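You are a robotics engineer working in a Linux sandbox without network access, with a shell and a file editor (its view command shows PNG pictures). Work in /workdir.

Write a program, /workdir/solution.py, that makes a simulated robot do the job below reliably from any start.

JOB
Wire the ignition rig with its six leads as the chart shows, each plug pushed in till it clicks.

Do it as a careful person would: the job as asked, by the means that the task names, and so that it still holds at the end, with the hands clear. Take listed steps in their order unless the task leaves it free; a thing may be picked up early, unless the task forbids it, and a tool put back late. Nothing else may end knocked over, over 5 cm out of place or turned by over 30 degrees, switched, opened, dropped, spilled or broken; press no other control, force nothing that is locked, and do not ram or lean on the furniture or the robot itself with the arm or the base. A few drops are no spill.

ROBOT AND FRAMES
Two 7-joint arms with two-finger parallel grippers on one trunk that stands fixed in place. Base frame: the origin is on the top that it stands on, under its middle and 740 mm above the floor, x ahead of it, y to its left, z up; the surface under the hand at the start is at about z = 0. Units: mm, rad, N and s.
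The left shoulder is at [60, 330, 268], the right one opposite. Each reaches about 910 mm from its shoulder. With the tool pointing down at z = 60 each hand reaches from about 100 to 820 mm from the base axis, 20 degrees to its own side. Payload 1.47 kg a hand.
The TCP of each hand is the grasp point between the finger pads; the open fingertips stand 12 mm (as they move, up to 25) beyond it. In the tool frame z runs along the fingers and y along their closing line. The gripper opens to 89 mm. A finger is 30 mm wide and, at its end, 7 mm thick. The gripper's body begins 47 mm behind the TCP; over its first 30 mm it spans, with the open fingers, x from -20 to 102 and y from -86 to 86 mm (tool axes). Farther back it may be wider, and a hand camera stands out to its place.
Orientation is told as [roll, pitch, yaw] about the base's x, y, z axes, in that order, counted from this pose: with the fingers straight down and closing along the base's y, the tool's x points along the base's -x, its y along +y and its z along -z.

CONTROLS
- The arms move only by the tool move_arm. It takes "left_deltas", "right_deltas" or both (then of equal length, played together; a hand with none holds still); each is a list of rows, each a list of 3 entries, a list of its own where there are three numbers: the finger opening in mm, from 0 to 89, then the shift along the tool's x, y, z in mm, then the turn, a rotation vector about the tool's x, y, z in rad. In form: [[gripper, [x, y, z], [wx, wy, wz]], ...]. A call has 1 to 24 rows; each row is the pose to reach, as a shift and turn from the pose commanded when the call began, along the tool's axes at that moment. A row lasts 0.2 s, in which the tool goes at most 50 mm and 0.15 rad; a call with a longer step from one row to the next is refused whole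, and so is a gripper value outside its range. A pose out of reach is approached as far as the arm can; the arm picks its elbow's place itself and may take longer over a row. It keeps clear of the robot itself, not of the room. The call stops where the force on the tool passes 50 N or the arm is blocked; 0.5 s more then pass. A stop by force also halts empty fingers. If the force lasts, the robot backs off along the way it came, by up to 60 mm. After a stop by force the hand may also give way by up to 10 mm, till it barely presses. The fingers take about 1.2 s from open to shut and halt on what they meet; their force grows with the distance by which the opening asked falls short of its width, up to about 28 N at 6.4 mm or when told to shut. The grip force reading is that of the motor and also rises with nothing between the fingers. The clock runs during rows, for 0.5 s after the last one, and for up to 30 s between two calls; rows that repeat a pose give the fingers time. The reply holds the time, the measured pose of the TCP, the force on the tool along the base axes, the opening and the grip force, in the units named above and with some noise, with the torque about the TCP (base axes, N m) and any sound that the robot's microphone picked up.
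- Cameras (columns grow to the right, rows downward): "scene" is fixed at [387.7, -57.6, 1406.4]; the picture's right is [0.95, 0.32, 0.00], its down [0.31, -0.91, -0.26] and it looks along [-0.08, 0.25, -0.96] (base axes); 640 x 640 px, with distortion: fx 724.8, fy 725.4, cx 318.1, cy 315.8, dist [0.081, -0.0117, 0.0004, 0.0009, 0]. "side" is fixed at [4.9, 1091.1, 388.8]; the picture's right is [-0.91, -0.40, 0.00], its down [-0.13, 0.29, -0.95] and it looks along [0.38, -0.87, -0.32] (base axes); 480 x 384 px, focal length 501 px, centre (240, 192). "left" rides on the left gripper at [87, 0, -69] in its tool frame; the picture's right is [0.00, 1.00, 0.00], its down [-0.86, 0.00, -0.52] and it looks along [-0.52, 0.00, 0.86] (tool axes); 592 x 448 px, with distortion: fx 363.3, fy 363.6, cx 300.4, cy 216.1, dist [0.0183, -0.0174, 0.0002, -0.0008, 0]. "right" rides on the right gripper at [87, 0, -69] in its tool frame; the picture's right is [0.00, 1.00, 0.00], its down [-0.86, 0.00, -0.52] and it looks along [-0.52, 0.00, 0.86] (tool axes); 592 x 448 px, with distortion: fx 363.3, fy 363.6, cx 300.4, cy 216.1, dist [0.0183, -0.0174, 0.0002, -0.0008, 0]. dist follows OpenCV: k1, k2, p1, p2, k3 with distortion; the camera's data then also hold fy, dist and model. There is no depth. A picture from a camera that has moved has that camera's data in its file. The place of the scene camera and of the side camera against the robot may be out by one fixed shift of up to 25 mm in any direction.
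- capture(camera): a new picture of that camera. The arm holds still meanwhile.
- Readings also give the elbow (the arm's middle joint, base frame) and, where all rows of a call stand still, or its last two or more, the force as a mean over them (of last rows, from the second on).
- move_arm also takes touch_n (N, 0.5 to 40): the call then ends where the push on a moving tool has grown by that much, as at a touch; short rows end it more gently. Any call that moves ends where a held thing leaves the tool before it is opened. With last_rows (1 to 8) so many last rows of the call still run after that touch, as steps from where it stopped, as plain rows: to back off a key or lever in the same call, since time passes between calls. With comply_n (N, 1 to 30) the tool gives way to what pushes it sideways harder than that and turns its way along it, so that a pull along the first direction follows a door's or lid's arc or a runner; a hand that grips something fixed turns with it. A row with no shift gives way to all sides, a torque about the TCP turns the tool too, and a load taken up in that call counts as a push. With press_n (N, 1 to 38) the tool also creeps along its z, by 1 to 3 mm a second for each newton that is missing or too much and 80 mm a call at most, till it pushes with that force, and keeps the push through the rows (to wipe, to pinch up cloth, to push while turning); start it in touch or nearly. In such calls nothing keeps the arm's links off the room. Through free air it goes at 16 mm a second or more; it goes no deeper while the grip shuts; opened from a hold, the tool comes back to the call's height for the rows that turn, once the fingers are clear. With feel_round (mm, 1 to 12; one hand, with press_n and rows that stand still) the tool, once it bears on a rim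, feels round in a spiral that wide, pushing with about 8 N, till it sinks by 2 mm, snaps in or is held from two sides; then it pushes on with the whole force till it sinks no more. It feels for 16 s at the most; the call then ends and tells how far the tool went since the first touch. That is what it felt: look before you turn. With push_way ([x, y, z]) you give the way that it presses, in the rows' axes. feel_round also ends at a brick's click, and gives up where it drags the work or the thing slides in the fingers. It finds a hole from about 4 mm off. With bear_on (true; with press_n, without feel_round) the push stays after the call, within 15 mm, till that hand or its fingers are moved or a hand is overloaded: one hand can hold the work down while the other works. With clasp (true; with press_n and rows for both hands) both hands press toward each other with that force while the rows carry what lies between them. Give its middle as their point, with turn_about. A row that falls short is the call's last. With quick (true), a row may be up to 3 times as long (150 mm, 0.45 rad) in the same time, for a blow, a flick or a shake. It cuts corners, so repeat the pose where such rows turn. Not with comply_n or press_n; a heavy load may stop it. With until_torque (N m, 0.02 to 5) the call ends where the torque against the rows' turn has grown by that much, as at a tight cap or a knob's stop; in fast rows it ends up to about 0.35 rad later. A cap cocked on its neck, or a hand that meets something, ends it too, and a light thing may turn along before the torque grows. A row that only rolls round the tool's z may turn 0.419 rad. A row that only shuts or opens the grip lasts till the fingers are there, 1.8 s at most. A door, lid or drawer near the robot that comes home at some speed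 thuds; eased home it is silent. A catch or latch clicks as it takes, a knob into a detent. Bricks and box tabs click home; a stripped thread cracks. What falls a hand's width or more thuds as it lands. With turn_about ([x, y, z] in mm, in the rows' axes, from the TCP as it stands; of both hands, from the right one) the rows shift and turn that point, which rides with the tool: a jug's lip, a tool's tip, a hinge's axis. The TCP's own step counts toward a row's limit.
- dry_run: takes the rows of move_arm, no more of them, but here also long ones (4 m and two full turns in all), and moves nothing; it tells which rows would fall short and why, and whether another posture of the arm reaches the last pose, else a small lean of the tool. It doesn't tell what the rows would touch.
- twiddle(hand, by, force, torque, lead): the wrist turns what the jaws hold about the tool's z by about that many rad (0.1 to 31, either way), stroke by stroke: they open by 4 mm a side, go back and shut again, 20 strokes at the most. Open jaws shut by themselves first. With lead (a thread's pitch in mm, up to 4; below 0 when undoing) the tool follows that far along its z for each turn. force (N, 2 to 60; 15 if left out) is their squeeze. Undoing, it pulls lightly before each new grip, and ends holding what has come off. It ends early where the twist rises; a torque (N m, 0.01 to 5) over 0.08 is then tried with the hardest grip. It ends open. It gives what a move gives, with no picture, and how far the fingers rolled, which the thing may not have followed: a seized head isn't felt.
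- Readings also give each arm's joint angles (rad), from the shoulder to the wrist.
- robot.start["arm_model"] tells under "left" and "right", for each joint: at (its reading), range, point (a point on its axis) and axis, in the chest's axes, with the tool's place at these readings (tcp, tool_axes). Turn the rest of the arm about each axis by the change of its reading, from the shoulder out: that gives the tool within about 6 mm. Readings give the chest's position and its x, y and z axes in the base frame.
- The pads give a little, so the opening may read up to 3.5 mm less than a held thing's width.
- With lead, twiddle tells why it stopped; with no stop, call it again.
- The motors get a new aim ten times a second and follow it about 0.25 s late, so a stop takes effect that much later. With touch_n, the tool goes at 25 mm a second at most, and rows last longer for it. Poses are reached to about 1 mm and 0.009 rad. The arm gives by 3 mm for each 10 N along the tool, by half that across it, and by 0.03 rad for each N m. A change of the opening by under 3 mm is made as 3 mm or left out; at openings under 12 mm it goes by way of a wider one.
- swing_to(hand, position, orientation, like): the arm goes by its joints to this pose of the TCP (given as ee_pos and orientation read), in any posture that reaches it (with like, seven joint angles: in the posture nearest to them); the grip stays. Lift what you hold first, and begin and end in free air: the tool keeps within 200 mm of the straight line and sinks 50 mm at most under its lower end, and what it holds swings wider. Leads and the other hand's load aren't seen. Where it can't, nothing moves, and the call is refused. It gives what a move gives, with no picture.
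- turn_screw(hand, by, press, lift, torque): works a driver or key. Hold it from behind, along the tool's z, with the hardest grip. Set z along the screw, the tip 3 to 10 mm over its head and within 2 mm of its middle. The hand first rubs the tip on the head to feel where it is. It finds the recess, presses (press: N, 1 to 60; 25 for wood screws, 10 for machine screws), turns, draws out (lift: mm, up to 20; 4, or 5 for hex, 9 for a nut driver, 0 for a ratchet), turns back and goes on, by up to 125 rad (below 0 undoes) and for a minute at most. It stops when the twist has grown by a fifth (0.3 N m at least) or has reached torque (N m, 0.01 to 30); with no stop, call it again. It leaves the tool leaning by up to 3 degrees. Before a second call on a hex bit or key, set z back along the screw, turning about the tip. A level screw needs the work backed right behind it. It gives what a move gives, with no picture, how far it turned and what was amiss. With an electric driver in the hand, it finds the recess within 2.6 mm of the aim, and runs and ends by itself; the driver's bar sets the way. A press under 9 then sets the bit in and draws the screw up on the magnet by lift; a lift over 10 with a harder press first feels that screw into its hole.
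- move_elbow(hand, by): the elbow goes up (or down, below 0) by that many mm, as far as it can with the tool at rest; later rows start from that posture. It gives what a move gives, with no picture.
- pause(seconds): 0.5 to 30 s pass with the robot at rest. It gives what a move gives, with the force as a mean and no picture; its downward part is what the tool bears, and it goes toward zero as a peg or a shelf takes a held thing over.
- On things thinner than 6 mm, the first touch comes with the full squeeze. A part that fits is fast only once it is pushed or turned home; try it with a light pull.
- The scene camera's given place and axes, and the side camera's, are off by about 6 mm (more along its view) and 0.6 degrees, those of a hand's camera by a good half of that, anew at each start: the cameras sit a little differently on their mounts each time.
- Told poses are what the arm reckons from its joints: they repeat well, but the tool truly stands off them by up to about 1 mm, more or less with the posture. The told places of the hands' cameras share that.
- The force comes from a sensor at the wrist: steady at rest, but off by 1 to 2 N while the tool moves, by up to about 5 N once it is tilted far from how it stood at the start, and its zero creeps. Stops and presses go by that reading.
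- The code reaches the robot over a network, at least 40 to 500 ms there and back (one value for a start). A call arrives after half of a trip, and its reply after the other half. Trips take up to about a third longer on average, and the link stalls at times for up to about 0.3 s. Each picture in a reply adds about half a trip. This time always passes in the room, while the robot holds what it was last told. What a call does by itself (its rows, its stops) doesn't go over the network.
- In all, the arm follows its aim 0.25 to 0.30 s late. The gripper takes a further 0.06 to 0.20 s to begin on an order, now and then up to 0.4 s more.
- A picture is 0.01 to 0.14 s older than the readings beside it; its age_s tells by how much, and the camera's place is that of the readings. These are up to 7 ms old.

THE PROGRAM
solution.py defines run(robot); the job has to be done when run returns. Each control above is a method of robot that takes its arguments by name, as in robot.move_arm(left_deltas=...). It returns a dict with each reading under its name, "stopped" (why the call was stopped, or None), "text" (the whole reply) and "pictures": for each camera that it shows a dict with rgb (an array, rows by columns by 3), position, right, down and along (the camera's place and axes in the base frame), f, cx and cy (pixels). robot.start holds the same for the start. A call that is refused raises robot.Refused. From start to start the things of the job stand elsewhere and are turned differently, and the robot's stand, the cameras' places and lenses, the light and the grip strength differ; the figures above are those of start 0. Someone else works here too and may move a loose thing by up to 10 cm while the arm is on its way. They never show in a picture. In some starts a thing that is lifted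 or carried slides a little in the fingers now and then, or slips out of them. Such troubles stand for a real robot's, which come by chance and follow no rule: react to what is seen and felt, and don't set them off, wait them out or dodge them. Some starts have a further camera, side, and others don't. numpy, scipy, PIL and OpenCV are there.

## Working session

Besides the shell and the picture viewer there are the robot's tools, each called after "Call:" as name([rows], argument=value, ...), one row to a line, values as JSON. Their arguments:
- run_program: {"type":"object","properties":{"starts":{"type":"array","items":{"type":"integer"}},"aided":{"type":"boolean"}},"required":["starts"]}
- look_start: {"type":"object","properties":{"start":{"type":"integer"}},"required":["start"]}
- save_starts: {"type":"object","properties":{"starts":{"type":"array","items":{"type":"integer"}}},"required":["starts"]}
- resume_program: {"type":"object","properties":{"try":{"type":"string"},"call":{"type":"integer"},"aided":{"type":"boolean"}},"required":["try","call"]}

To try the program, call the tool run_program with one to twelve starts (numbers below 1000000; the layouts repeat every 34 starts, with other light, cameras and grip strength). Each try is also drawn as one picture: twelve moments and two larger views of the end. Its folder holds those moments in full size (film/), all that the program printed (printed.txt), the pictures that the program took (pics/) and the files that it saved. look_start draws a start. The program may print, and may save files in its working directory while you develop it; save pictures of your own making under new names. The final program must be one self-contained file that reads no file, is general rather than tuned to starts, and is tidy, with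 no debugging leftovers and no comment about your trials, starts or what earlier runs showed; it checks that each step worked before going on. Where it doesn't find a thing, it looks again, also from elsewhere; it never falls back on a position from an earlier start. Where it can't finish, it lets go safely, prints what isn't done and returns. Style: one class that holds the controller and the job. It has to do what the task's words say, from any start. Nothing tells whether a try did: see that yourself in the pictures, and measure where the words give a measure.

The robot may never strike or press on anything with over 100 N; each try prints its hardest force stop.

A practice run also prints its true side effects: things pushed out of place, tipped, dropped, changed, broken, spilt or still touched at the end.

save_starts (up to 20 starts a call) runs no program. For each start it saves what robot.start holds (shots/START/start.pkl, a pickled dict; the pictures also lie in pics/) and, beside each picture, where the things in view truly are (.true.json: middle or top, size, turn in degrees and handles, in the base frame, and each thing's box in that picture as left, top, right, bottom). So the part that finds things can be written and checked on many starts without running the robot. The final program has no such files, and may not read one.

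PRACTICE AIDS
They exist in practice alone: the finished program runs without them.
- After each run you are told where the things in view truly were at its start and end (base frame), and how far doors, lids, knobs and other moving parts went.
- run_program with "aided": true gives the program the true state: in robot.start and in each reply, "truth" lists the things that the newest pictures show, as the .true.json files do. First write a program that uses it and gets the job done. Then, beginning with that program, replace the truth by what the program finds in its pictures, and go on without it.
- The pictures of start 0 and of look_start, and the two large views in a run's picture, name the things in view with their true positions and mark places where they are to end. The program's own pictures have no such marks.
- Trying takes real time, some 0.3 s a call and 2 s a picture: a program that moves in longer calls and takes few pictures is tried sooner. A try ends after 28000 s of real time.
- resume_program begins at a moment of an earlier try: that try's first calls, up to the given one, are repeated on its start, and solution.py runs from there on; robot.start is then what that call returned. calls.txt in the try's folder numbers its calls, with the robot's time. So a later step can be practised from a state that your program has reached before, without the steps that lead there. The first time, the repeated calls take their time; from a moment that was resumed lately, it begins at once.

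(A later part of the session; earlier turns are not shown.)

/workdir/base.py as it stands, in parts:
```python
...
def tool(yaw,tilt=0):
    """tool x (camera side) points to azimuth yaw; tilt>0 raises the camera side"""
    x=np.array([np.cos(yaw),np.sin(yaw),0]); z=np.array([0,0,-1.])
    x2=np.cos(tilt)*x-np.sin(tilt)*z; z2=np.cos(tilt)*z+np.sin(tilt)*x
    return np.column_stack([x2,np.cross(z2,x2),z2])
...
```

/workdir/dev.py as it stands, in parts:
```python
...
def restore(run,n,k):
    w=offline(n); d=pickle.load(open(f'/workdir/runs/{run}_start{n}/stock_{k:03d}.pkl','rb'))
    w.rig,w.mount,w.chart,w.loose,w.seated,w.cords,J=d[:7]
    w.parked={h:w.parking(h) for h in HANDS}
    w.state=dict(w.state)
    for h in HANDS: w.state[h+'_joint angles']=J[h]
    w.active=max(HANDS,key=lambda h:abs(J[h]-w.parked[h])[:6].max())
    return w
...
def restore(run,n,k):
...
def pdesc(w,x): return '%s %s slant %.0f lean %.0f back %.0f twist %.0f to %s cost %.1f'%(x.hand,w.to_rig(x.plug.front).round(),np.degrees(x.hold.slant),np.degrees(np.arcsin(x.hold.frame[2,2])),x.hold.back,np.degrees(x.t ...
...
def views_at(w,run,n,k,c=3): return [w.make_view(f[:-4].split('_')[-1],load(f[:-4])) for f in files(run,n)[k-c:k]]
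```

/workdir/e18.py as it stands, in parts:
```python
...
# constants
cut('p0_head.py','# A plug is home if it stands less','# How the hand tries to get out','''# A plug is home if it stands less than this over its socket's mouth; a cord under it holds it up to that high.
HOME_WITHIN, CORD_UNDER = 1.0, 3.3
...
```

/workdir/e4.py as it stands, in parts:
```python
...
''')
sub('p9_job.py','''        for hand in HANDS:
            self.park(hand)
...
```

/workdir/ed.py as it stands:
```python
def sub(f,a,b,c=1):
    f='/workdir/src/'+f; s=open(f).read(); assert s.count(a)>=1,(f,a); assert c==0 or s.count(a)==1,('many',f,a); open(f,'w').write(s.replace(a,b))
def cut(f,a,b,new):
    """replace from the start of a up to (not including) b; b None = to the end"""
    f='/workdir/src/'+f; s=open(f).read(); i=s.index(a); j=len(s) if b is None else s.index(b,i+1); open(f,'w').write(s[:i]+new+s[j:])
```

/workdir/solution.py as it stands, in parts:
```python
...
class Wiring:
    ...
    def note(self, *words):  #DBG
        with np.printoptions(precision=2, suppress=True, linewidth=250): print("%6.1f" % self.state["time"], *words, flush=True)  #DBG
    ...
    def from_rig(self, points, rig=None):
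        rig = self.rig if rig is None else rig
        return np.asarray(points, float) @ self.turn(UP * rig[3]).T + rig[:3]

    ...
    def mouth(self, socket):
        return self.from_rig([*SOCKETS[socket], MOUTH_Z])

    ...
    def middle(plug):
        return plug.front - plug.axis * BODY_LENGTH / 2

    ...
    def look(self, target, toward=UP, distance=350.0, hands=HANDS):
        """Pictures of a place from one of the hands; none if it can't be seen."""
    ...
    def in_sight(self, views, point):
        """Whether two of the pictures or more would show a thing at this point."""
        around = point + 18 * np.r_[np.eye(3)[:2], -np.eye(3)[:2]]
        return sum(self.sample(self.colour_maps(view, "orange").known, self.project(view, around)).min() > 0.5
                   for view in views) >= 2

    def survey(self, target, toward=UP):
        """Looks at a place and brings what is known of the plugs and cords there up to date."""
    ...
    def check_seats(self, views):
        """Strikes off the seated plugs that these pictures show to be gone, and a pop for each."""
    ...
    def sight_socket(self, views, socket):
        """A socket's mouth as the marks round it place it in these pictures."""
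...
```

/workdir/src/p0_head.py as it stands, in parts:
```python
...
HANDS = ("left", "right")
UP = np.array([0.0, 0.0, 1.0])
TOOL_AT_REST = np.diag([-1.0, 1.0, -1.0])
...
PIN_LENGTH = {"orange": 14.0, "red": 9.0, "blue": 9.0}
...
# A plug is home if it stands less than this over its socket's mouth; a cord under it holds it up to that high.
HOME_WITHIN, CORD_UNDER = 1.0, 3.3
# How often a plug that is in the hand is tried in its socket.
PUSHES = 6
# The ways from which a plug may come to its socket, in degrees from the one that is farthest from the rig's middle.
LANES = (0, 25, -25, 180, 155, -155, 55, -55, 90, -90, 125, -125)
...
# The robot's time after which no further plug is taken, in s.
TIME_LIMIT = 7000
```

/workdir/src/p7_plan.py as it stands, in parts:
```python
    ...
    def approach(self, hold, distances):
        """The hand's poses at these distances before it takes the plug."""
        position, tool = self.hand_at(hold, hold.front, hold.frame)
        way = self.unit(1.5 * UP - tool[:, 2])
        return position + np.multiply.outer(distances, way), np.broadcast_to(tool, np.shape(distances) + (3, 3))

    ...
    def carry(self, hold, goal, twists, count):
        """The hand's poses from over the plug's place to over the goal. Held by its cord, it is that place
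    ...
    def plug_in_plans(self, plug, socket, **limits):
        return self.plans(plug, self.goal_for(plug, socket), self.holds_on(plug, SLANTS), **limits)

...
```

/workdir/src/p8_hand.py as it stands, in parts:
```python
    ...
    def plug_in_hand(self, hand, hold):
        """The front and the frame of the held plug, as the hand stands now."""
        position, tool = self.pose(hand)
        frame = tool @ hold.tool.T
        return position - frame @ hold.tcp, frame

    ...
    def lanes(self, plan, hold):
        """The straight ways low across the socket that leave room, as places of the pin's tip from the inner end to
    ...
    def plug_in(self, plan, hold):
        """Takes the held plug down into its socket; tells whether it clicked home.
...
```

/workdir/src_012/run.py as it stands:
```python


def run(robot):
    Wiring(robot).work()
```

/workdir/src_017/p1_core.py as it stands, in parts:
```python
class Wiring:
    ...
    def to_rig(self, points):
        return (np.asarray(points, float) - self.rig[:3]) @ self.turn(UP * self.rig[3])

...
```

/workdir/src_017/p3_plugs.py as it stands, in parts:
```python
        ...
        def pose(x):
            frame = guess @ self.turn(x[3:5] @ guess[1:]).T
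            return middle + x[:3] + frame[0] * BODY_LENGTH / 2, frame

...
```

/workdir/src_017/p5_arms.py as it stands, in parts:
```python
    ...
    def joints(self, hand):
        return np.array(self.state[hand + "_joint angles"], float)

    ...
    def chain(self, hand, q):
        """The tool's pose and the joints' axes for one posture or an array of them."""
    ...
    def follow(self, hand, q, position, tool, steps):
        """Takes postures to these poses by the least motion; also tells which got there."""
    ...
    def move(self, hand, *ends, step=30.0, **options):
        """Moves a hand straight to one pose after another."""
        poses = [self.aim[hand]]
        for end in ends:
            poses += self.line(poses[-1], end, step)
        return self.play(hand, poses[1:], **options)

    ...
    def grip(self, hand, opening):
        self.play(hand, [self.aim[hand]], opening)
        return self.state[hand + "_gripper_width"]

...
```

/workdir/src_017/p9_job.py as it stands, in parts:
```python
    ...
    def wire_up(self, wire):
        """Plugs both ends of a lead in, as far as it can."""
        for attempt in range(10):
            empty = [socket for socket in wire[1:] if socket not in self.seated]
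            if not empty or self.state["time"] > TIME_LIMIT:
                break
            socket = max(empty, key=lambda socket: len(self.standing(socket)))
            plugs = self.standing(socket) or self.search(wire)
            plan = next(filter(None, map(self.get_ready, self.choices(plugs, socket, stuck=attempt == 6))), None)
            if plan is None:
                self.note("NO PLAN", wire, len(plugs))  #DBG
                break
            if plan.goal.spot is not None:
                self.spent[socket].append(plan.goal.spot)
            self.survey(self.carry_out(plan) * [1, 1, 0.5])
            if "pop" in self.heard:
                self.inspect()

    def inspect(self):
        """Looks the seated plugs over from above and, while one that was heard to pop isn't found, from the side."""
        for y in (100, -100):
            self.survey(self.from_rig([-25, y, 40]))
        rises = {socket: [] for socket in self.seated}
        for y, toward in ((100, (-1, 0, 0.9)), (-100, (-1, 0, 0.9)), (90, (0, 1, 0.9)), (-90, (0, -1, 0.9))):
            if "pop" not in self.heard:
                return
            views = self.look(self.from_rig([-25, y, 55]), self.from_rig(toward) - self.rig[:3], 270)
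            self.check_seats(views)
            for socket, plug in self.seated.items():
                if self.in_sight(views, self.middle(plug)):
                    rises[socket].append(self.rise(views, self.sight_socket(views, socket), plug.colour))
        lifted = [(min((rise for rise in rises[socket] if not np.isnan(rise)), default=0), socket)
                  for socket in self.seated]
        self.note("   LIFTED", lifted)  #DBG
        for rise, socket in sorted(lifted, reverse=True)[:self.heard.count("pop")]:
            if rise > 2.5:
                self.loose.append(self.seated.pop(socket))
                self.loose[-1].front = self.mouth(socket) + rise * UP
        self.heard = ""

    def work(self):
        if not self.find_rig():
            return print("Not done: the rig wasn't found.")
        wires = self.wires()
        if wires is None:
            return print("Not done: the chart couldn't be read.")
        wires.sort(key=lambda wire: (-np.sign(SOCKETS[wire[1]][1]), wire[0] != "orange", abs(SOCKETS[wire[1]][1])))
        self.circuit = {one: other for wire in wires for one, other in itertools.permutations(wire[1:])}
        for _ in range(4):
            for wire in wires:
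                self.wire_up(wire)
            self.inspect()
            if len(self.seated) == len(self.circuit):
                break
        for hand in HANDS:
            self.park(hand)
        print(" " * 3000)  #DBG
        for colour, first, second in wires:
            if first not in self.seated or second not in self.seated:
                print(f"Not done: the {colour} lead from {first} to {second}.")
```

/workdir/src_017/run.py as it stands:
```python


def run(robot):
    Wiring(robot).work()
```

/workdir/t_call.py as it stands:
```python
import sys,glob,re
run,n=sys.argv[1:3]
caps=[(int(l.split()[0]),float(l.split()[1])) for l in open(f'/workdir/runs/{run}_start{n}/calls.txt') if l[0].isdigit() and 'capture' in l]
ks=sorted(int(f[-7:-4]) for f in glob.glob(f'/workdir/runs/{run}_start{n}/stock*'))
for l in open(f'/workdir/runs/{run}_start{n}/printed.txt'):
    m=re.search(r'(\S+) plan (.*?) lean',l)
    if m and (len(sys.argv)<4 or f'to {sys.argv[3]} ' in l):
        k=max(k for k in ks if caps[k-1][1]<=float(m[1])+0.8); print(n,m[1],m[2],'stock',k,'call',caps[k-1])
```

```bash
cd /workdir; cat src/p5_arms.py
```

```text
    # ------------------------------------------------- the arms and the room

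    def arm_model(self, hand):
        model, chest = self.robot.start["arm_model"][hand], np.array(self.robot.start["chest position"])
        low, high = np.array(model["range"], float).T
        return Item(at=np.array(model["at"]), low=low, high=high, points=np.array(model["point"]) + chest,
                    axes=self.unit(model["axis"]), tcp=np.array(model["tcp"]) + chest,
                    tool=Rotation.from_matrix(np.array(model["tool_axes"]).T).as_matrix())

    def joints(self, hand):
        return np.array(self.state[hand + "_joint angles"], float)

    def pose(self, hand):
        """The measured place and axes (as columns) of a hand's TCP."""
        turned = Rotation.from_euler("xyz", self.state[hand + "_orientation"]).as_matrix()
        return np.array(self.state[hand + "_ee_pos"], float), turned @ TOOL_AT_REST

    def chain(self, hand, q):
        """The tool's pose and the joints' axes for one posture or an array of them."""
        model = self.models[hand]
        turn, shift = np.broadcast_to(np.eye(3), q.shape[:-1] + (3, 3)), 0.0
        points, axes = [], []
        for i in range(7):
            points.append(turn @ model.points[i] + shift)
            axes.append(turn @ model.axes[i])
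            angle, cross = (q[..., i] - model.at[i])[..., None, None], np.cross(np.eye(3), model.axes[i])
            turn = turn @ (np.eye(3) + np.sin(angle) * cross + (1 - np.cos(angle)) * (cross @ cross))
            shift = points[-1] - turn @ model.points[i]
        return Item(tcp=turn @ model.tcp + shift, tool=turn @ model.tool,
                    points=np.stack(points, -2), axes=np.stack(axes, -2))

    def follow(self, hand, q, position, tool, steps):
        """Takes postures to these poses by the least motion; also tells which got there."""
        model = self.models[hand]
        for _ in range(steps):
            arm = self.chain(hand, q)
            miss = np.concatenate([(position - arm.tcp) / 300, np.cross(arm.tool, tool, axis=-2).sum(-1) / 2], -1)
            slopes = np.concatenate([np.cross(arm.axes, arm.tcp[..., None, :] - arm.points) / 300, arm.axes], -1)
            step = slopes @ np.linalg.solve(slopes.swapaxes(-1, -2) @ slopes + 1e-3 * np.eye(6), miss[..., None])
            step = step[..., 0] / np.maximum(abs(step).max(-2) / 0.5, 1)
            q = np.clip(q + step, model.low, model.high)
        return q, (np.linalg.norm(miss, axis=-1) < 0.02) & ((arm.tool * tool).sum((-1, -2)) > 2)

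    def joint_room(self, hand, q):
        """How far a posture is from the ends of its joints and from the stretched arm."""
        model = self.models[hand]
        return np.minimum(np.minimum(q - model.low, model.high - q).min(-1), q[..., 3] - 0.55)

    def balls(self, hand, q, opening):
        """The arm (nine balls from the shoulder on) and then the hand, as centres and radii."""
        arm = self.chain(hand, q)
        shoulder, elbow, wrist = (arm.points[..., i, :] for i in (1, 3, 5))
        links = [shoulder + share * (elbow - shoulder) for share in (0, 0.35, 0.68, 1)]
        links += [wrist - back * self.models[hand].axes[0, 2] * arm.axes[..., 4, :] for back in (290, 195, 100, 0)]
        links.append(arm.tcp - 235 * arm.tool[..., 2])
        own = HAND_BALLS[:, :3] + HAND_BALLS[:, 4:] * [0, opening / 2, 0]
        centres = np.concatenate([np.stack(links, -2), arm.tcp[..., None, :] + own @ arm.tool.swapaxes(-1, -2)], -2)
        return centres, np.r_[85, 80, 75, 90, 70, 65, 65, 62, 55, HAND_BALLS[:, 3]]

    def room_gap(self, points):
        """How far points are from the back of the bench, the chart, the mast and the arms' columns."""
        chart, wider = (np.array([135, 0, 0, np.pi / 6]), 140) if self.chart is None else (self.chart, 3)
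        foot, frame = self.chart_frame(chart)
        sheet = (points - foot) @ frame.T
        beyond = np.stack([abs(sheet[..., 0]) - CHART_SIZE[0] / 2 - wider, sheet[..., 2] - 3, points[..., 2] - 275], -1)
        gaps = [BACK_X - self.to_rig(points)[..., 0], self.box_gap(beyond, -np.inf, 0)]
        gaps += [self.rod_gap(points, *rod) for rod in MAST]
        gaps += [self.rod_gap(points, arm.points[0] * [1, 1, 0], arm.points[0], 58) for arm in self.models.values()]
        return np.min(gaps, 0)

    def cord_top(self):
        return min(max([110 if self.seated else 85] + [cord.points[:, 2].max() for cord in self.cords]), 150)

    def clearance(self, hand, q, opening, flying=False, other=None):
        """The least gap of an arm to the room, to itself and to the other arm.

        A flying hand also has to stay over the table, the rig and the cords; else the links alone."""
        centres, radii = self.balls(hand, q, opening)
        gaps = self.room_gap(centres[..., 2:, :]) - radii[2:]
        gaps[..., 0] = np.maximum(gaps[..., 0], 30)
        low = slice(2, None if flying else 9)
        top = self.cord_top() if flying else 80
        corner = np.array([*BOARD, top]) + (40 * flying, 40 * flying, 0)
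        below = np.minimum(self.box_gap(self.to_rig(centres[..., low, :]), -corner, corner),
                           centres[..., low, 2] - 50 * flying) - radii[low]
        own = np.linalg.norm(centres[..., 7:, None, :] - centres[..., None, :3, :], axis=-1)
        own -= radii[7:, None] + radii[:3]
        fellow = HANDS[hand == "left"]
        places, sizes = self.balls(fellow, self.joints(fellow) if other is None else other, WIDE_OPEN)
        apart = (centres ** 2).sum(-1)[..., None] + (places ** 2).sum(-1) - 2 * centres @ places.T
        apart = np.sqrt(np.maximum(apart, 0)) - radii[:, None] - sizes
        return np.min([gaps.min(-1), below.min(-1), own.min((-1, -2)) + 10, apart.min((-1, -2)) - 35], 0)

    def postures(self, hand, positions, tools):
        """Postures that reach these poses with the elbow up, and the index of the pose for each."""
        offset = positions - 200 * tools[..., 2] - self.models[hand].points[0]
        seeds = np.array([(-0.8 * swivel, -0.1, swivel, 2.0, roll, bend, spin)
                          for swivel, roll, bend in ((0, 0, 1.3), (-0.6, -0.9, 1.2), (0.6, 0.9, 1.2),
                                                     (0.6, -0.9, 1.2), (-0.6, 0.9, 1.2))
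                          for spin in (-2.0, 0.0, 2.0)])
        q = np.tile(seeds, (len(positions), 1, 1))
        q[..., 0] += self.models[hand].axes[0, 2] * np.arctan2(offset[:, 1], offset[:, 0])[:, None]
        index = np.repeat(np.arange(len(positions)), len(seeds))
        q, reached = self.follow(hand, q.reshape(-1, 7), positions[index], tools[index], 18)
        good = reached & (self.joint_room(hand, q) > 0.08) & (abs(q[:, 2]) < 1.6)
        q, index = q[good], index[good]
        kept = np.unique(np.c_[index, np.round(q[:, 2::2] / 0.7)], axis=0, return_index=True)[1]
        return q[kept], index[kept]

    def rehearse(self, hand, q, positions, tools, opening, flying=False, other=None):
        """Plays paths (an array of them, pose after pose) on the model.

        Returns each one's last posture, its least joint room and its least clearance."""
        room, postures = np.full(q.shape[:-1], np.inf), []
        for i in range(positions.shape[-2]):
            last, (q, reached) = q, self.follow(hand, q, positions[..., i, :], tools[..., i, :, :], 3)
            smooth = reached & (abs(q - last).max(-1) < 0.7)
            room = np.minimum(room, np.where(smooth, self.joint_room(hand, q), -1))
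            postures.append(q)
        gap, alive = np.full(room.shape, -1.0), room > 0
        gap[alive] = self.clearance(hand, np.stack(postures, -2)[alive], opening, flying, other).min(-1)
        return q, room, gap

    # -------------------------------------------------------------- moving

    def line(self, start, end, step=30.0, angle=0.11):
        """The poses of a straight move, without its start."""
        spin = Rotation.from_matrix(end[1] @ start[1].T).as_rotvec()
        count = int(np.ceil(max(np.linalg.norm(end[0] - start[0]) / step, np.linalg.norm(spin) / angle, 1)))
        return [(start[0] + (end[0] - start[0]) * t, self.turn(spin * t) @ start[1])
                for t in np.arange(1, count + 1) / count]

    def take_in(self, reply):
        self.state = reply
        self.heard += reply.get("heard", "")
        if reply.get("heard"): self.note("   heard", reply["heard"])  #DBG

    def force(self, hand):
        return np.array(self.state[hand + "_wrist_force"], float)

    def load(self, hand):
        """The force on a hand and the torque about its TCP, in N m."""
        return np.array([self.force(hand), self.state[hand + "_wrist_torque"]], float)

    def rows(self, hand, poses):
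        """Poses as rows of a call; the turns run on smoothly past a half turn."""
        position, tool = self.aim[hand]
        rows, last = [], np.zeros(3)
        for place, axes in poses:
            spin = Rotation.from_matrix(tool.T @ axes).as_rotvec()
            last = min(spin, spin - 2 * np.pi * self.unit(spin), key=lambda other: np.linalg.norm(other - last))
            rows.append([float(self.opening[hand]), ((place - position) @ tool).tolist(), last.tolist()])
        return rows

    def in_reach(self, hand, poses):
        reply = self.robot.dry_run(**{hand + "_deltas": self.rows(hand, poses)})
        if "short" in reply["text"]: self.note("   dry run:", reply["text"])  #DBG
        return "short" not in reply["text"]

    def play(self, hand, poses, opening=None, **options):
        """Moves a hand through poses that are a row apart; returns why it stopped, or None."""
        if opening is not None:
            self.opening[hand] = opening
        for first in range(0, len(poses), 24):
            rows = self.rows(hand, poses[first:first + 24])
            self.take_in(self.robot.move_arm(**{hand + "_deltas": rows}, **options))
            self.aim[hand] = poses[first + len(rows) - 1]
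            (position, tool), (wanted, axes) = self.pose(hand), self.aim[hand]
            short = ("commanded pose" in self.state["text"] or (tool * axes).sum() < 2.99
                     or np.linalg.norm(position - wanted) > 4 + np.linalg.norm(self.force(hand)))
            if self.state["stopped"] or short: self.note("   stop:" if "as was asked" in self.state["text"] else "   ODD STOP", [l[:40 if "as was asked" in l else 400] for l in self.state["text"].split("\n") if not l.startswith(("left_", "left j", "right_", "right j", "chest", "time", "heard"))], self.force(hand), position - wanted, self.joints(hand))  #DBG
            if self.state["stopped"] or short:
                self.aim[hand] = position, tool
                return self.state["stopped"] or "fell short"
        return None

    def move(self, hand, *ends, step=30.0, **options):
        """Moves a hand straight to one pose after another."""
        poses = [self.aim[hand]]
        for end in ends:
            poses += self.line(poses[-1], end, step)
        return self.play(hand, poses[1:], **options)

    def shift(self, hand, by, **options):
        return self.move(hand, (self.aim[hand][0] + by, self.aim[hand][1]), **options)

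    def grip(self, hand, opening):
        self.play(hand, [self.aim[hand]], opening)
        return self.state[hand + "_gripper_width"]

    def swing_gaps(self, hand, first, second):
        """The least clearance of swings from some postures to others, but for their very ends."""
        first, second = np.broadcast_arrays(first, second)
        shares = np.linspace(0, 1, 19)[:, None]
        q = first[..., None, :] + shares * (second - first)[..., None, :]
        tcp = self.chain(hand, q).tcp
        strays = np.linalg.norm(tcp - tcp[..., :1, :] - shares * (tcp[..., -1:, :] - tcp[..., :1, :]), axis=-1).max(-1)
        sinks = tcp[..., [0, -1], 2].min(-1) - tcp[..., 2].min(-1)
        gaps = self.clearance(hand, q, self.opening[hand], flying=True)
        allowed = np.minimum(gaps[..., :1] - 3 + 200 * shares[:, 0], gaps[..., -1:] - 3 + 200 * shares[::-1, 0])
        return np.where((strays < 180) & (sinks < 40), (gaps - np.minimum(allowed, 30)).min(-1), -np.inf)

    def route(self, hand, goal):
        """Postures to swing through to reach this one, with the arm clear all the way, or None."""
        start = self.joints(hand)
        if self.swing_gaps(hand, start, goal) >= 0:
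            return [goal]
        random = np.random.default_rng(0)
        shares = random.uniform(-0.25, 1.25, (240, 1)) + random.normal(0, 0.12, (240, 7))
        vias = start + np.clip(shares, 0, 1) * (goal - start)
        folded = FOLDED + random.normal(0, 0.25, (240, 7)) + vias * [1, 0, 0, 0, 0, 0, 1]
        vias += random.uniform(0, 1, (240, 1)) * (folded - vias)
        vias = vias[(self.joint_room(hand, vias) > 0.1) & (self.clearance(hand, vias, self.opening[hand], True) > 30)]
        nodes = np.r_[[start], vias, [goal]]
        lengths = np.linalg.norm(nodes[:, None] - nodes, axis=-1) + 1
        checked = np.zeros(len(nodes), bool)
        cost, before = np.r_[0, np.full(len(nodes) - 1, np.inf)], np.zeros(len(nodes), int)
        arrives = self.swing_gaps(hand, nodes, goal) >= 0
        for _ in range(30):
            rank = np.where(checked, np.inf, cost + lengths[:, -1] + 2 * ~arrives)
            here = np.argmin(rank)
            if not np.isfinite(rank[here]):
                break
            if arrives[here]:
                path = [goal]
                while here:
                    path, here = [nodes[here]] + path, before[here]
                return path
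            checked[here] = True
            better = np.flatnonzero(cost[here] + lengths[here] < cost)
            better = better[self.swing_gaps(hand, nodes[here], nodes[better]) >= 0]
            cost[better], before[better] = cost[here] + lengths[here, better], here
        return None

    def swing(self, hand, q, pose=None):
        arm = self.chain(hand, q)
        position, tool = (arm.tcp, arm.tool) if pose is None else pose
        try:
            self.take_in(self.robot.swing_to(
                hand=hand, position=position.tolist(), like=q.tolist(),
                orientation=Rotation.from_matrix(tool @ TOOL_AT_REST).as_euler("xyz").tolist()))
        except self.robot.Refused as refusal:
            self.note("   swing refused:", refusal)  #DBG
            return False
        self.note("   swing", hand, q.round(2), "off", (self.joints(hand) - q).round(2), self.state["stopped"] or "")  #DBG
        self.aim[hand] = self.pose(hand) if self.state["stopped"] else (position, tool)
        return not self.state["stopped"]

    def glide(self, hand, pose, like=None):
        """Takes the empty hand straight to a pose, if that is clear and ends near the posture like."""
        poses = self.line(self.aim[hand], pose, 40)
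        positions, tools = map(np.array, zip(*poses))
        start = self.joints(hand)[None]
        q, room, gap = self.rehearse(hand, start, positions[None], tools[None], self.opening[hand], flying=True)
        least = self.clearance(hand, np.r_[start, q], self.opening[hand], True).min() - 3
        if room[0] < 0.05 or gap[0] < min(least, 20) or (like is not None and abs(q[0] - like).max() > 0.25):
            return False
        return self.play(hand, poses) is None

    def travel(self, hand, q, pose=None):
        """Takes the empty hand to a posture (and exactly to its pose, if given)."""
        if pose is not None and self.glide(hand, pose, q):
            return True
        for _ in range(6):
            path = self.route(hand, q)
            if path is None or not self.swing(hand, path[0], pose if len(path) == 1 else None):
                if path is None: self.note("   no route", hand, self.joints(hand), q.round(2))  #DBG
                return False
            if len(path) == 1:
                return True
        return False

    def parking(self, hand):
        """The folded posture that keeps an arm farthest from the work."""
        q = np.tile(PARKED, (25, 1))
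        q[:, 0] = np.linspace(-1.9, 1.9, 25)
        centres, radii = self.balls(hand, q, WIDE_OPEN)
        work = self.from_rig([(x, y, 400) for x in (-150, 0) for y in range(-400, 401, 100)])
        away = -(1 / np.linalg.norm(centres[:, 3:11, None] - work, axis=-1) ** 4).sum((1, 2))
        gaps = (self.room_gap(centres[:, 3:]) - radii[3:]).min(-1)
        first = np.argmin(abs(q[:, 0] - self.joints(hand)[0]) + 10 * (gaps < 30))
        open_way = [gaps[min(i, first):max(i, first) + 1].min() >= 30 for i in range(len(q))]
        return q[np.argmax(np.where(open_way, away, -np.inf))]

    def park(self, hand):
        goal = np.r_[self.parked[hand][:6], np.clip(self.joints(hand)[6], -1.5, 1.5)]
        return abs(self.joints(hand) - goal)[:6].max() < 0.3 or self.travel(hand, goal)
```

```bash
cd /workdir; for d in runs/017_start*; do echo $d $(tail -n 1 $d/calls.txt | cut -c1-60) $(ls $d/pics/*.png | wc -l); done; cat build.py lint.py ed.py; nproc; free -g
```

```text
runs/017_start44 874 1608.5 s swing_to 200
runs/017_start48 645 1161.3 s swing_to 155
runs/017_start52 1380 2664.7 s swing_to 324
runs/017_start55 560 996.5 s swing_to 145
runs/017_start57 947 1781.2 s swing_to 217
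runs/017_start59 977 1808.3 s swing_to 210
runs/017_start60 743 1353.9 s swing_to 178
runs/017_start61 682 1187.3 s swing_to 153
runs/017_start62 1057 1913.6 s swing_to 230
runs/017_start63 907 1722.7 s swing_to 202
runs/017_start64 771 1402.4 s swing_to 173
runs/017_start66 1638 2946.5 s swing_to 428
import glob,sys,re
s=''.join(open(f).read() for f in sorted(glob.glob('/workdir/src/p*.py')))
if len(sys.argv)>1 and sys.argv[1]!='final': s+=open(sys.argv[1]).read()
else: s+=open('/workdir/src/run.py').read()
if 'final' in sys.argv: s=''.join(l for l in s.splitlines(True) if '#DBG' not in l)
open('/workdir/solution.py','w').write(s); compile(s,'s','exec'); print(len(s.splitlines()),'lines')
import ast,builtins,re
src=open('/workdir/solution.py').read(); t=ast.parse(src)
g={}; exec(compile(src,'s','exec'),g)
W=g['Wiring']
attrs={n.attr for n in ast.walk(t) if isinstance(n,ast.Attribute) and isinstance(n.value,ast.Name) and n.value.id=='self' and isinstance(n.ctx,ast.Store)}
used={n.attr for n in ast.walk(t) if isinstance(n,ast.Attribute) and isinstance(n.value,ast.Name) and n.value.id=='self' and isinstance(n.ctx,ast.Load)}
print('unknown attrs',[a for a in used if a not in attrs and not hasattr(W,a)])
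print('unused methods',[m for m in vars(W) if not m.startswith('__') and m not in used and m!='work'], 'unused attrs',attrs-used)
names={n.id for n in ast.walk(t) if isinstance(n,ast.Name) and isinstance(n.ctx,ast.Load)}
print('unused globals',[k for k in g if not k.startswith('__') and k not in names and k!='run'])
import symtable
def walk(s):
    for x in s.get_symbols():
        if x.is_global() and x.is_referenced() and x.get_name() not in g and not hasattr(builtins,x.get_name()): print('undefined',x.get_name(),s.get_name())
    for c in s.get_children(): walk(c)
walk(symtable.symtable(src,'s','exec'))
print('long lines',[i+1 for i,l in enumerate(src.split('\n')) if len(l)>120 and '#DBG' not in l])
def sub(f,a,b,c=1):
    f='/workdir/src/'+f; s=open(f).read(); assert s.count(a)>=1,(f,a); assert c==0 or s.count(a)==1,('many',f,a); open(f,'w').write(s.replace(a,b))
def cut(f,a,b,new):
    """replace from the start of a up to (not including) b; b None = to the end"""
    f='/workdir/src/'+f; s=open(f).read(); i=s.index(a); j=len(s) if b is None else s.index(b,i+1); open(f,'w').write(s[:i]+new+s[j:])
2
               total        used        free      shared  buff/cache   available
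Mem:               3           0           3           0           0           3
Swap:              0           0           0
```

```bash
cd /workdir; cat src/p3_plugs.py
```

```text
    # ----------------------------------------------------------- the plugs

    def colour_maps(self, view, colour):
        """Where the picture has this colour, how strongly, and where nothing can be told."""
        if colour in view.maps:
            return view.maps[colour]
        r, g, b = np.moveaxis(cv2.GaussianBlur(view.rgb, (0, 0), 0.7), -1, 0)
        hue = (g - b) / np.maximum(r - b, 1)
        if colour == "blue":
            mask = (b - r > 0.42 * b + 6) & (b - g > 0.22 * b + 4)
            strength = view.rgb[..., 2] - 0.5 * view.rgb[..., 0] - 0.5 * view.rgb[..., 1]
        else:
            mask = (r - g > 0.3 * r + 4) & ((hue > 0.18) & (hue < 0.56) if colour == "orange" else abs(hue) < 0.18)
            strength = view.rgb[..., 0] - view.rgb[..., 1]
        known = np.ones(mask.shape, np.uint8)
        if view.name in HANDS:
            known[self.finger_zone(view) & (np.maximum(g, b) < 95) & (abs(r - g) < 14) & (abs(b - g) < 14)] = 0
        if colour != "orange":
            x, y = SOCKETS["battery" if colour == "red" else "switch"]
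            corners = list(itertools.product((x - 14.5, x + 14.5), (y - 14.5, y + 14.5), (26, MOUTH_Z + 0.5)))
            cv2.fillConvexPoly(known, cv2.convexHull(np.int32(self.project(view, self.from_rig(corners)).round())), 0)
        solid = cv2.morphologyEx(np.uint8(mask), cv2.MORPH_CLOSE, np.ones((3, 3), np.uint8))
        view.maps[colour] = Item(mask=np.float32(mask), strength=strength, known=np.float32(known),
                                 depth=cv2.distanceTransform(solid, cv2.DIST_L2, 5))
        return view.maps[colour]

    @staticmethod
    def finger_zone(view):
        zone = np.zeros(view.rgb.shape[:2], bool)
        zone[int(view.centre[1] + 0.11 * view.focal[1]):] = True
        return zone

    def across(self, axis):
        """Two unit vectors square to an axis; the first is level."""
        side = np.cross(UP, axis)
        side = self.unit(side if np.linalg.norm(side) > 0.02 else np.cross([1, 0, 0], axis))
        return side, np.cross(axis, side)

    @staticmethod
    def plug_parts(faceted):
        """The corners of a plug's body and of its boot, as (along, side, up)."""
        def ring(along, radius, count):
            angle = (np.arange(count) + 0.5) * 2 * np.pi / count
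            return np.c_[np.full(count, along), radius * np.cos(angle), radius * np.sin(angle)]

        radius, count = (CORNER_RADIUS, 8) if faceted else (6.9, 16)
        return (np.r_[ring(0, radius, count), ring(-BODY_LENGTH, radius, count)],
                np.r_[ring(-BODY_LENGTH, 4.0, 16), ring(-BOOT_END, 2.75, 16)])

    def outline_edges(self, view, colour, front, frame, faceted, reach):
        """Pairs points of a plug's outline with the colour edges near them in the picture.

        Returns the points in the plug's frame, their normals, the edges' pixels and the
        number of points that were looked for."""
        maps = self.colour_maps(view, colour)
        points, normals, hulls = [], [], []
        for corners in self.plug_parts(faceted):
            pixels = self.project(view, front + corners @ frame)
            order = cv2.convexHull(np.float32(pixels), returnPoints=False).ravel()
            for i, j in zip(order, np.roll(order, -1)):
                step = pixels[j] - pixels[i]
                normal = self.unit([step[1], -step[0]])
                normal *= np.sign(normal @ (pixels[i] - pixels.mean(0)))
                count = int(round(np.linalg.norm(step) / 2))
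                for t in (np.arange(count) + 0.5) / max(count, 1):
                    point = corners[i] + t * (corners[j] - corners[i])
                    if not hulls or cv2.pointPolygonTest(hulls[0], tuple(pixels[i] + t * step), True) < -2:
                        points.append(point)
                        normals.append(normal)
            hulls.append(np.float32(pixels[order]))
        if not points:
            return np.zeros((0, 3)), np.zeros((0, 2)), np.zeros((0, 2)), 0
        points, normals = np.array(points), np.array(normals)
        pixels = self.project(view, front + points @ frame)
        offsets = np.arange(-reach - 2, reach + 2.01, 0.5)
        lines = pixels[:, None] + offsets[:, None] * normals[:, None]
        strength, mask = self.sample(maps.strength, lines), self.sample(maps.mask, lines)
        drop = (strength[:, 2:-6] - strength[:, 6:-2]) * (mask[:, :-8] > 0.5) * (mask[:, 8:] < 0.5)
        best = np.argmax(drop, axis=1)
        window = np.take_along_axis(strength, best[:, None] + np.arange(9), axis=1)
        slope = np.maximum(-np.diff(window, axis=1), 0) ** 2
        offset = offsets[best] + (slope @ (np.arange(8) + 0.5)) * 0.5 / np.maximum(slope.sum(1), 1e-6)
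        visible = self.sample(maps.known, pixels - 1.5 * normals) > 0.5
        good = (drop.max(1) > 10) & visible
        return points[good], normals[good], (pixels + offset[:, None] * normals)[good], int(visible.sum())

    def fit_plug(self, views, colour, front, axis, side=None, trust=(8.0, 0.5), bounds=None):
        """Fits a plug's outline to the pictures, from a guess that is good to about trust (mm, rad).

        With side (the normal of a flat that is known) the eight flats are modelled, else a cylinder.
        bounds(front, axis) gives further misses to keep small."""
        first = self.across(axis)[0] if side is None else self.unit(side - (side @ axis) * axis)
        guess = np.array([axis, first, np.cross(axis, first)])
        middle = front - axis * BODY_LENGTH / 2
        weights = np.r_[np.full(3, 1 / trust[0]), np.full(2, 1 / trust[1]), 3.0]

        def pose(x):
            frame = guess @ self.turn(x[3:5] @ guess[1:]).T
            return middle + x[:3] + frame[0] * BODY_LENGTH / 2, frame

        def misses(x):
            place, frame = pose(x)
            errors = [((self.project(view, place + points @ frame) - pixels) * normals).sum(1) + x[5]
                      for view, (points, normals, pixels, _) in zip(views, edges)]
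            return np.concatenate(errors + [x * weights, bounds(place, frame[0]) if bounds else []])

        x = np.zeros(6)
        for reach in (5, 3, 1.5):
            edges = [self.outline_edges(view, colour, *pose(x), side is not None, reach) for view in views]
            counts = np.cumsum([len(edge[0]) for edge in edges])
            for _ in range(4):
                errors = misses(x)
                slopes = np.stack([(misses(x + step) - errors) / 1e-3 for step in np.eye(6) * 1e-3], 1)
                weight = np.where(np.arange(len(errors)) < counts[-1], 1 / (1 + (errors / (0.35 * reach)) ** 2), 1)
                x = x - np.linalg.solve(slopes.T @ (slopes * weight[:, None]), slopes.T @ (errors * weight))
        hits = [part.sum() for part in np.split(abs(misses(x)) < 1.0, counts)]
        shares = sorted((hit / edge[3] for hit, edge in zip(hits, edges) if edge[3] >= 15), reverse=True)
        place, frame = pose(x)
        return Item(colour=colour, front=place, axis=frame[0], views=len(shares),
                    support=float(np.mean(shares[:max(2, len(shares) - 1)])) if shares else 0.0)

    def settled(self, views, plug):
        """The plug fitted again as lying on the table, if it is about that low."""
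        def lowest(front, axis):
            return min(front[2] - BODY_LENGTH * max(axis[2], 0) - PLUG_RADIUS * np.hypot(*axis[:2]),
                       front[2] + PIN_LENGTH[plug.colour] * axis[2] - 1.3)

        if lowest(plug.front, plug.axis) > 4:
            return plug
        flat = abs(plug.axis[2]) < 0.09
        return self.fit_plug(views, plug.colour, plug.front, plug.axis, self.across(plug.axis)[0] if flat else None,
                             bounds=lambda front, axis: [30 * lowest(front, axis), 1000 * flat * axis[2]])

    def plug_guesses(self, views, colour, seed):
        """The likeliest (front, axis) of a plug that has this point inside its body."""
        axes = np.array([np.cos(pitch) * self.heading(angle) - np.sin(pitch) * UP
                         for pitch in np.radians([-50, -25, 0, 20, 40, 60, 75, 88])
                         for angle in np.linspace(0, 2 * np.pi, max(1, int(26 * np.cos(pitch))), endpoint=False)])
        shifts = np.arange(5.0, 24, 3)
        fronts = (seed + shifts[:, None, None] * axes).reshape(-1, 3)
        axes = np.tile(axes, (len(shifts), 1))
        along, radius = np.array([-2.5, -7, -14, -21, -26, -33]), np.array([2.5, 5.5, 5.5, 5.5, 3.5, 2.7])
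        score = np.zeros(len(axes))
        for view in views:
            maps, sight = self.colour_maps(view, colour), seed - self.placed(view)[0]
            scale = view.focal[0] / np.linalg.norm(sight)
            pixels = self.project(view, fronts[:, None] + along[:, None] * axes[:, None])
            inside = np.minimum(self.sample(maps.depth, pixels) / (radius * scale), 1).mean(1)
            side = self.unit(np.cross(axes, sight))
            ahead = np.cross(self.unit(sight), side)
            bulge = 7 * abs(axes @ self.unit(sight))[:, None]
            rim = [fronts + s * axes + sign * 9.5 * side for s in (-4, -14, -24) for sign in (-1, 1)]
            rim += [fronts + (bulge + 3) * ahead + sign * 3 * side for sign in (-1, 0, 1)]
            rim += [fronts - BODY_LENGTH * axes - (bulge + 4) * ahead + sign * 6 * side for sign in (-1, 1)]
            outside = self.sample(maps.mask * maps.known, self.project(view, np.stack(rim, 1))).mean(1)
            score += inside - outside
        lowest = np.minimum(fronts[:, 2], fronts[:, 2] - BODY_LENGTH * axes[:, 2])
        score -= 0.1 * np.maximum(4 - lowest, 0)
        guesses = []
        for i in np.argsort(-score)[:200]:
            if len(guesses) < 3 and score[i] > score.max() - 0.5 and all(axes[i] @ axis < 0.8 for _, axis in guesses):
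                guesses.append((fronts[i], axes[i]))
        return guesses

    def plug_seeds(self, views, colour):
        """Points that lie well inside this colour in two pictures or more, the best first."""
        heights = np.r_[6.5:170:3.0]
        points = []
        for view in views:
            maps, eye = self.colour_maps(view, colour), self.placed(view)[0]
            depth = maps.depth * maps.known
            ridge = (depth >= cv2.dilate(depth, np.ones((3, 3))) - 0.5) & (depth > 2.8 * view.focal[0] / eye[2])
            pixels = np.argwhere(ridge)[:, ::-1]
            if len(pixels):
                pixels = pixels[np.unique(pixels // 4, axis=0, return_index=True)[1]]
                rays = self.rays(view, pixels)
                rays = rays[rays[:, 2] < -0.3]
                points.append((eye + rays[:, None] * ((heights - eye[2]) / rays[:, 2:])[..., None]).reshape(-1, 3))
        if not points:
            return np.zeros((0, 3))
        points = np.concatenate(points)
        points = points[(abs(self.to_rig(points)[:, :2]) < (560, 640)).all(1)]
        votes, score = np.zeros(len(points)), -points[:, 2] / 600
        for view in views:
            maps, pixels = self.colour_maps(view, colour), self.project(view, points)
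            distances = np.linalg.norm(points - self.placed(view)[0], axis=1)
            size = self.sample(maps.depth, pixels) * distances / view.focal[0]
            known = self.sample(maps.known, pixels) > 0.5
            votes += known & (size > 3)
            score += np.where(known, np.minimum(size / 6.5, 1) - 0.4, 0)
        keep = (votes >= 2) & (score > 0.25)
        return points[keep][np.argsort(-score[keep])]

    def find_plugs(self, views, colour):
        """The loose plugs of this colour that two or more of the pictures show."""
        seeds, fits = self.plug_seeds(views, colour), []
        seated, plugs = [plug for plug in self.seated.values() if plug.colour == colour], []
        for plug in seated:
            seeds = seeds[sum(self.covers(view, plug, seeds).astype(int) for view in views) < 2]
        for _ in range(16):
            if not len(seeds):
                break
            tries = [self.fit_plug(views, colour, *guess) for guess in self.plug_guesses(views, colour, seeds[0])]
            tries = [fit for fit in tries if fit.views >= 2 and fit.support > 0.5 and self.has_room(fit)]
            spent = np.linalg.norm(seeds - seeds[0], axis=1) < 8
            if tries:
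                fits.append(max(tries, key=lambda fit: fit.support))
                if fits[-1].support > 0.75:
                    spent |= sum(self.covers(view, fits[-1], seeds).astype(int) for view in views) >= 2
            seeds = seeds[~spent]
        for fit in sorted(fits, key=lambda fit: -fit.support):
            body = fit.front - np.linspace(4, 24, 6)[:, None] * fit.axis
            own = 0
            for view in views:
                shown = self.sample(self.colour_maps(view, colour).mask, self.project(view, body)) > 0.5
                for plug in seated + plugs:
                    shown &= ~self.covers(view, plug, body)
                own += shown.mean() > 0.6
            if own >= 2:
                plugs.append(fit)
        plugs = [self.settled(views, plug) for plug in plugs]
        return [plug for plug in plugs if plug.support > 0.5][:PLUG_COUNT[colour] - len(seated)]

    def has_room(self, plug):
        """Whether a plug could be there: not in the table, in a coloured socket or in a seated plug."""
        body = plug.front - np.array([3, 14, 25])[:, None] * plug.axis
        gaps = [self.rod_gap(body, other.front, other.front + BOOT_END * UP, 10) for other in self.seated.values()]
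        gaps += [self.box_gap(self.to_rig(body) - [*SOCKETS[socket], 0], np.array([-14, -14, 0]), [14, 14, MOUTH_Z]) - 2
                 for socket in ("battery", "switch")]
        return min(np.min(gaps), body[1, 2] - 2) > 0

    def covers(self, view, plug, points):
        """Which of the points lie on the plug as this view sees them."""
        ends = self.project(view, [plug.front, plug.front - plug.axis * BOOT_END])
        span, offset = ends[1] - ends[0], self.project(view, points) - ends[0]
        miss = offset - np.clip(offset @ span / max(span @ span, 1e-6), 0, 1)[:, None] * span
        return np.linalg.norm(miss, axis=1) < 7 * view.focal[0] / np.linalg.norm(plug.front - self.placed(view)[0])

    @staticmethod
    def middle(plug):
        return plug.front - plug.axis * BODY_LENGTH / 2
```

```bash
cd /workdir; cat > e18b.py <<'EOF'
from ed import *
cut('p9_job.py','    def inspect(self):','    def work(self):','''    def inspect(self, thorough=False):
        """Looks the seated plugs over from above, and from the side if it is to be thorough or while one
        that was heard to pop isn't found. Those that stand too high in every look count as loose again."""
        for y in (100, -100):
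            self.survey(self.from_rig([-25, y, 40]))
        rises = {socket: [] for socket in self.seated}
        for y, toward in ((100, (-1, 0, 0.9)), (-100, (-1, 0, 0.9)), (90, (0, 1, 0.9)), (-90, (0, -1, 0.9))):
            if not thorough and "pop" not in self.heard:
                return
            views = self.look(self.from_rig([-25, y, 55]), self.from_rig(toward) - self.rig[:3], 270)
            self.check_seats(views)
            for socket, plug in self.seated.items():
                if self.in_sight(views, self.middle(plug)):
                    rises[socket].append(self.rise(views, self.sight_socket(views, socket), plug.colour))
        self.note("   LIFTED", {socket: np.array(rises[socket]) for socket in self.seated})  #DBG
        for socket in list(self.seated):
            rise = min((rise for rise in rises[socket] if not np.isnan(rise)), default=0)
            if rise > LIFTED_FROM:
                self.note("   RESEAT", socket, rise)  #DBG
                self.loose.append(self.seated.pop(socket))
                self.loose[-1].front = self.mouth(socket) + rise * UP
        self.heard = ""

''')
sub('p9_job.py','''            self.inspect()
            if len(self.seated) == len(self.circuit):
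                break''','''            self.inspect(thorough=True)
            if len(self.seated) == len(self.circuit) or self.state["time"] > TIME_LIMIT:
                break''')
sub('p0_head.py','''HOME_WITHIN, CORD_UNDER = 1.0, 3.3
''','''HOME_WITHIN, CORD_UNDER = 1.0, 3.3
# A plug that was home is plugged in anew if it is seen to stand higher than this.
LIFTED_FROM = 1.5
''')
sub('p0_head.py','TIME_LIMIT = 7000\n','TIME_LIMIT = 3000\nTIME_LIMIT = 2500  #DBG\n')
EOF
python e18b.py; tail -n 5 src/p0_head.py | cat -A | cut -c1-100; python build.py; python lint.py; sed -n 75,95p solution.py
```

```text
PROBES = ((0, 0), (-2.2, 0), (2.2, 0), (0, 2), (0, -2), (-4.4, 0), (4.4, 0),$
          (-2.2, 2), (2.2, -2), (-2.2, -2), (2.2, 2))$
# The robot's time after which no further plug is taken, in s.$
TIME_LIMIT = 3000$
TIME_LIMIT = 2500  #DBG$
1970 lines
unknown attrs []
unused methods [] unused attrs set()
unused globals []
undefined x top
undefined s top
undefined y top
undefined z top
undefined r top
long lines []
LANES = (0, 25, -25, 180, 155, -155, 55, -55, 90, -90, 125, -125)
# How the hand tries to get out of a cord, one try after another: along and across the fingers' plane, and a turn.
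ESCAPES = ((0, 0, 0), (-40, 0, 0), (0, 40, 0), (0, -40, 0), (0, 0, 1.2), (0, 0, -1.2), (40, 0, 0))
# Where the pin feels for a hole, one try after another: along and across the fingers' plane.
PROBES = ((0, 0), (-2.2, 0), (2.2, 0), (0, 2), (0, -2), (-4.4, 0), (4.4, 0),
          (-2.2, 2), (2.2, -2), (-2.2, -2), (2.2, 2))
# The robot's time after which no further plug is taken, in s.
TIME_LIMIT = 3000
TIME_LIMIT = 2500  #DBG
class Wiring:
    """The two arms, what their cameras have found, and the job itself."""

    def __init__(self, robot):
        self.robot = robot
        self.state = robot.start
        self.mount = {name: np.zeros(6) for name in HANDS}
        self.models = {hand: self.arm_model(hand) for hand in HANDS}
        self.aim = {hand: self.pose(hand) for hand in HANDS}
        self.opening = dict.fromkeys(HANDS, WIDE_OPEN)
        self.parked = {}
        self.rig = self.chart = self.active = None
```

```bash
cd /workdir; printf '\n\n' >> src/p0_head.py; cat > t_fake.py <<'EOF'
from dev import *
import time
run,n,k,colour,sock=sys.argv[1],int(sys.argv[2]),int(sys.argv[3]),sys.argv[4],sys.argv[5]
w=restore(run,n,k)
plugs=[p for p in w.loose if p.colour==colour]
plans=sorted([x for p in plugs for x in w.plug_in_plans(p,sock)],key=lambda x:x.cost)
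plan=plans[0]; print(pdesc(w,plan))
hand=plan.hand
w.state[HANDS[hand=='left']+'_joint angles']=w.parked[HANDS[hand=='left']]
def setq(q):
    arm=w.chain(hand,q); w.state[hand+'_joint angles']=q; w.state[hand+'_ee_pos']=arm.tcp
    w.state[hand+'_orientation']=Rotation.from_matrix(arm.tool@TOOL_AT_REST).as_euler('xyz')
setq(plan.q); w.aim[hand]=w.pose(hand)
log=[]
def play(h,poses,opening=None,**o):
    if opening is not None: w.opening[h]=opening; w.state[h+'_gripper_width']=max(opening,13)
    q=w.joints(h); prev=w.aim[h]
    for p,t in poses:
        assert np.linalg.norm(p-prev[0])<50 and np.linalg.norm(Rotation.from_matrix(t@prev[1].T).as_rotvec())<0.15
        prev=p,t
        q,ok=w.follow(h,q,p,t,6)
        if not ok: print('  unreachable')
    setq(q); w.aim[h]=poses[-1]
    f,fr=w.plug_in_hand(h,plan.hold)
    print('   play',len(poses),o,'tip',(w.to_rig(f+fr[:,0]*PIN_LENGTH[colour])-w.to_rig(w.mouth(sock))).round(1))
w.play=play
V=views_at(w,run,n,k,1)[0]; w.truth=[]; w.shots=0
w.capture=lambda c: V
w.see_hold=lambda *a: (setattr(V,'miss',np.zeros(3)),V)[1]
w.sight_socket=lambda v,s: w.mouth(s)
w.rise=lambda *a: 2.0
w.note=lambda *a: None if 'press' in a[0] else print(*a)
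hold=plan.hold
w.move(hand,w.approach(hold,0)); w.grip(hand,0.0)
w.move(hand,w.approach(hold,40),*zip(*w.carry(hold,plan.goal,plan.twist,12)))
t=time.time(); L=w.lanes(plan,hold); print('lanes',time.time()-t)
for l in L: print((w.to_rig(l[0])-w.to_rig(w.mouth(sock))).round(),(w.to_rig(l[-1])-w.to_rig(w.mouth(sock))).round(),(l[:,2]-w.mouth(sock)[2]))
if len(sys.argv)>6: print(w.plug_in(plan,hold))
EOF
python t_call.py 017 57 | head -30
```

```text
57 29.9 right orange [  6. 257.   8.] to B slant -65 stock 9 call (20, 30.0)
57 29.9 right orange [ 48. 250.   8.] to B slant -65 stock 9 call (20, 30.0)
57 29.9 right orange [170. 268.   8.] to B slant -65 stock 9 call (20, 30.0)
57 29.9 right orange [ 48. 250.   8.] to B slant -65 stock 9 call (20, 30.0)
57 29.9 right orange [170. 268.   8.] to B slant -65 stock 9 call (20, 30.0)
57 29.9 right orange [170. 268.   8.] to B slant -65 stock 9 call (20, 30.0)
57 29.9 right orange [129. 270.   8.] to B slant -65 stock 9 call (20, 30.0)
57 29.9 right orange [ 48. 250.   8.] to B slant -65 stock 9 call (20, 30.0)
57 29.9 right orange [  6. 257.   8.] to B slant -65 stock 9 call (20, 30.0)
57 29.9 right orange [ 48. 250.   8.] to B slant -65 stock 9 call (20, 30.0)
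57 29.9 right orange [  6. 257.   8.] to B slant -65 stock 9 call (20, 30.0)
57 29.9 right orange [170. 268.   8.] to [210. 338.  10.] slant -90 stock 9 call (20, 30.0)
57 29.9 right orange [170. 268.   8.] to [210. 338.  10.] slant 90 stock 9 call (20, 30.0)
57 29.9 right orange [  6. 257.   8.] to [-12. 353.  10.] slant -90 stock 9 call (20, 30.0)
57 29.9 left orange [170. 268.   8.] to [210. 338.  10.] slant 90 stock 9 call (20, 30.0)
57 101.9 right orange [211. 344.   8.] to B slant 35 stock 13 call (43, 102.0)
57 101.9 right orange [211. 344.   8.] to B slant 35 stock 13 call (43, 102.0)
57 101.9 right orange [211. 344.   8.] to B slant 45 stock 13 call (43, 102.0)
57 101.9 left orange [211. 344.   8.] to B slant 35 stock 13 call (43, 102.0)
57 280.7 left orange [ 51. 227.   8.] to 1 slant -55 stock 30 call (137, 280.8)
57 355.3 right orange [ 48. 250.   8.] to A slant -65 stock 40 call (181, 355.4)
57 355.3 right orange [  7. 257.   8.] to A slant -65 stock 40 call (181, 355.4)
57 355.3 right orange [ 48. 250.   8.] to [210. 338.  10.] slant 90 stock 40 call (181, 355.4)
57 355.3 right orange [ 48. 250.   8.] to [210. 338.  10.] slant -90 stock 40 call (181, 355.4)
57 355.3 left orange [ 48. 250.   8.] to [210. 338.  10.] slant 90 stock 40 call (181, 355.4)
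57 419.4 right orange [  7. 257.   8.] to A slant -65 stock 46 call (208, 419.5)
57 419.4 left orange [208. 336.   8.] to A slant 35 stock 46 call (208, 419.5)
57 506.2 right orange [-15. 243.   8.] to [207. 342.  10.] slant 90 stock 55 call (252, 506.4)
57 506.2 right orange [-15. 243.   8.] to [207. 342.  10.] slant 70 stock 55 call (252, 506.4)
57 506.2 left orange [-15. 243.   8.] to [207. 342.  10.] slant -90 stock 55 call (252, 506.4)
```

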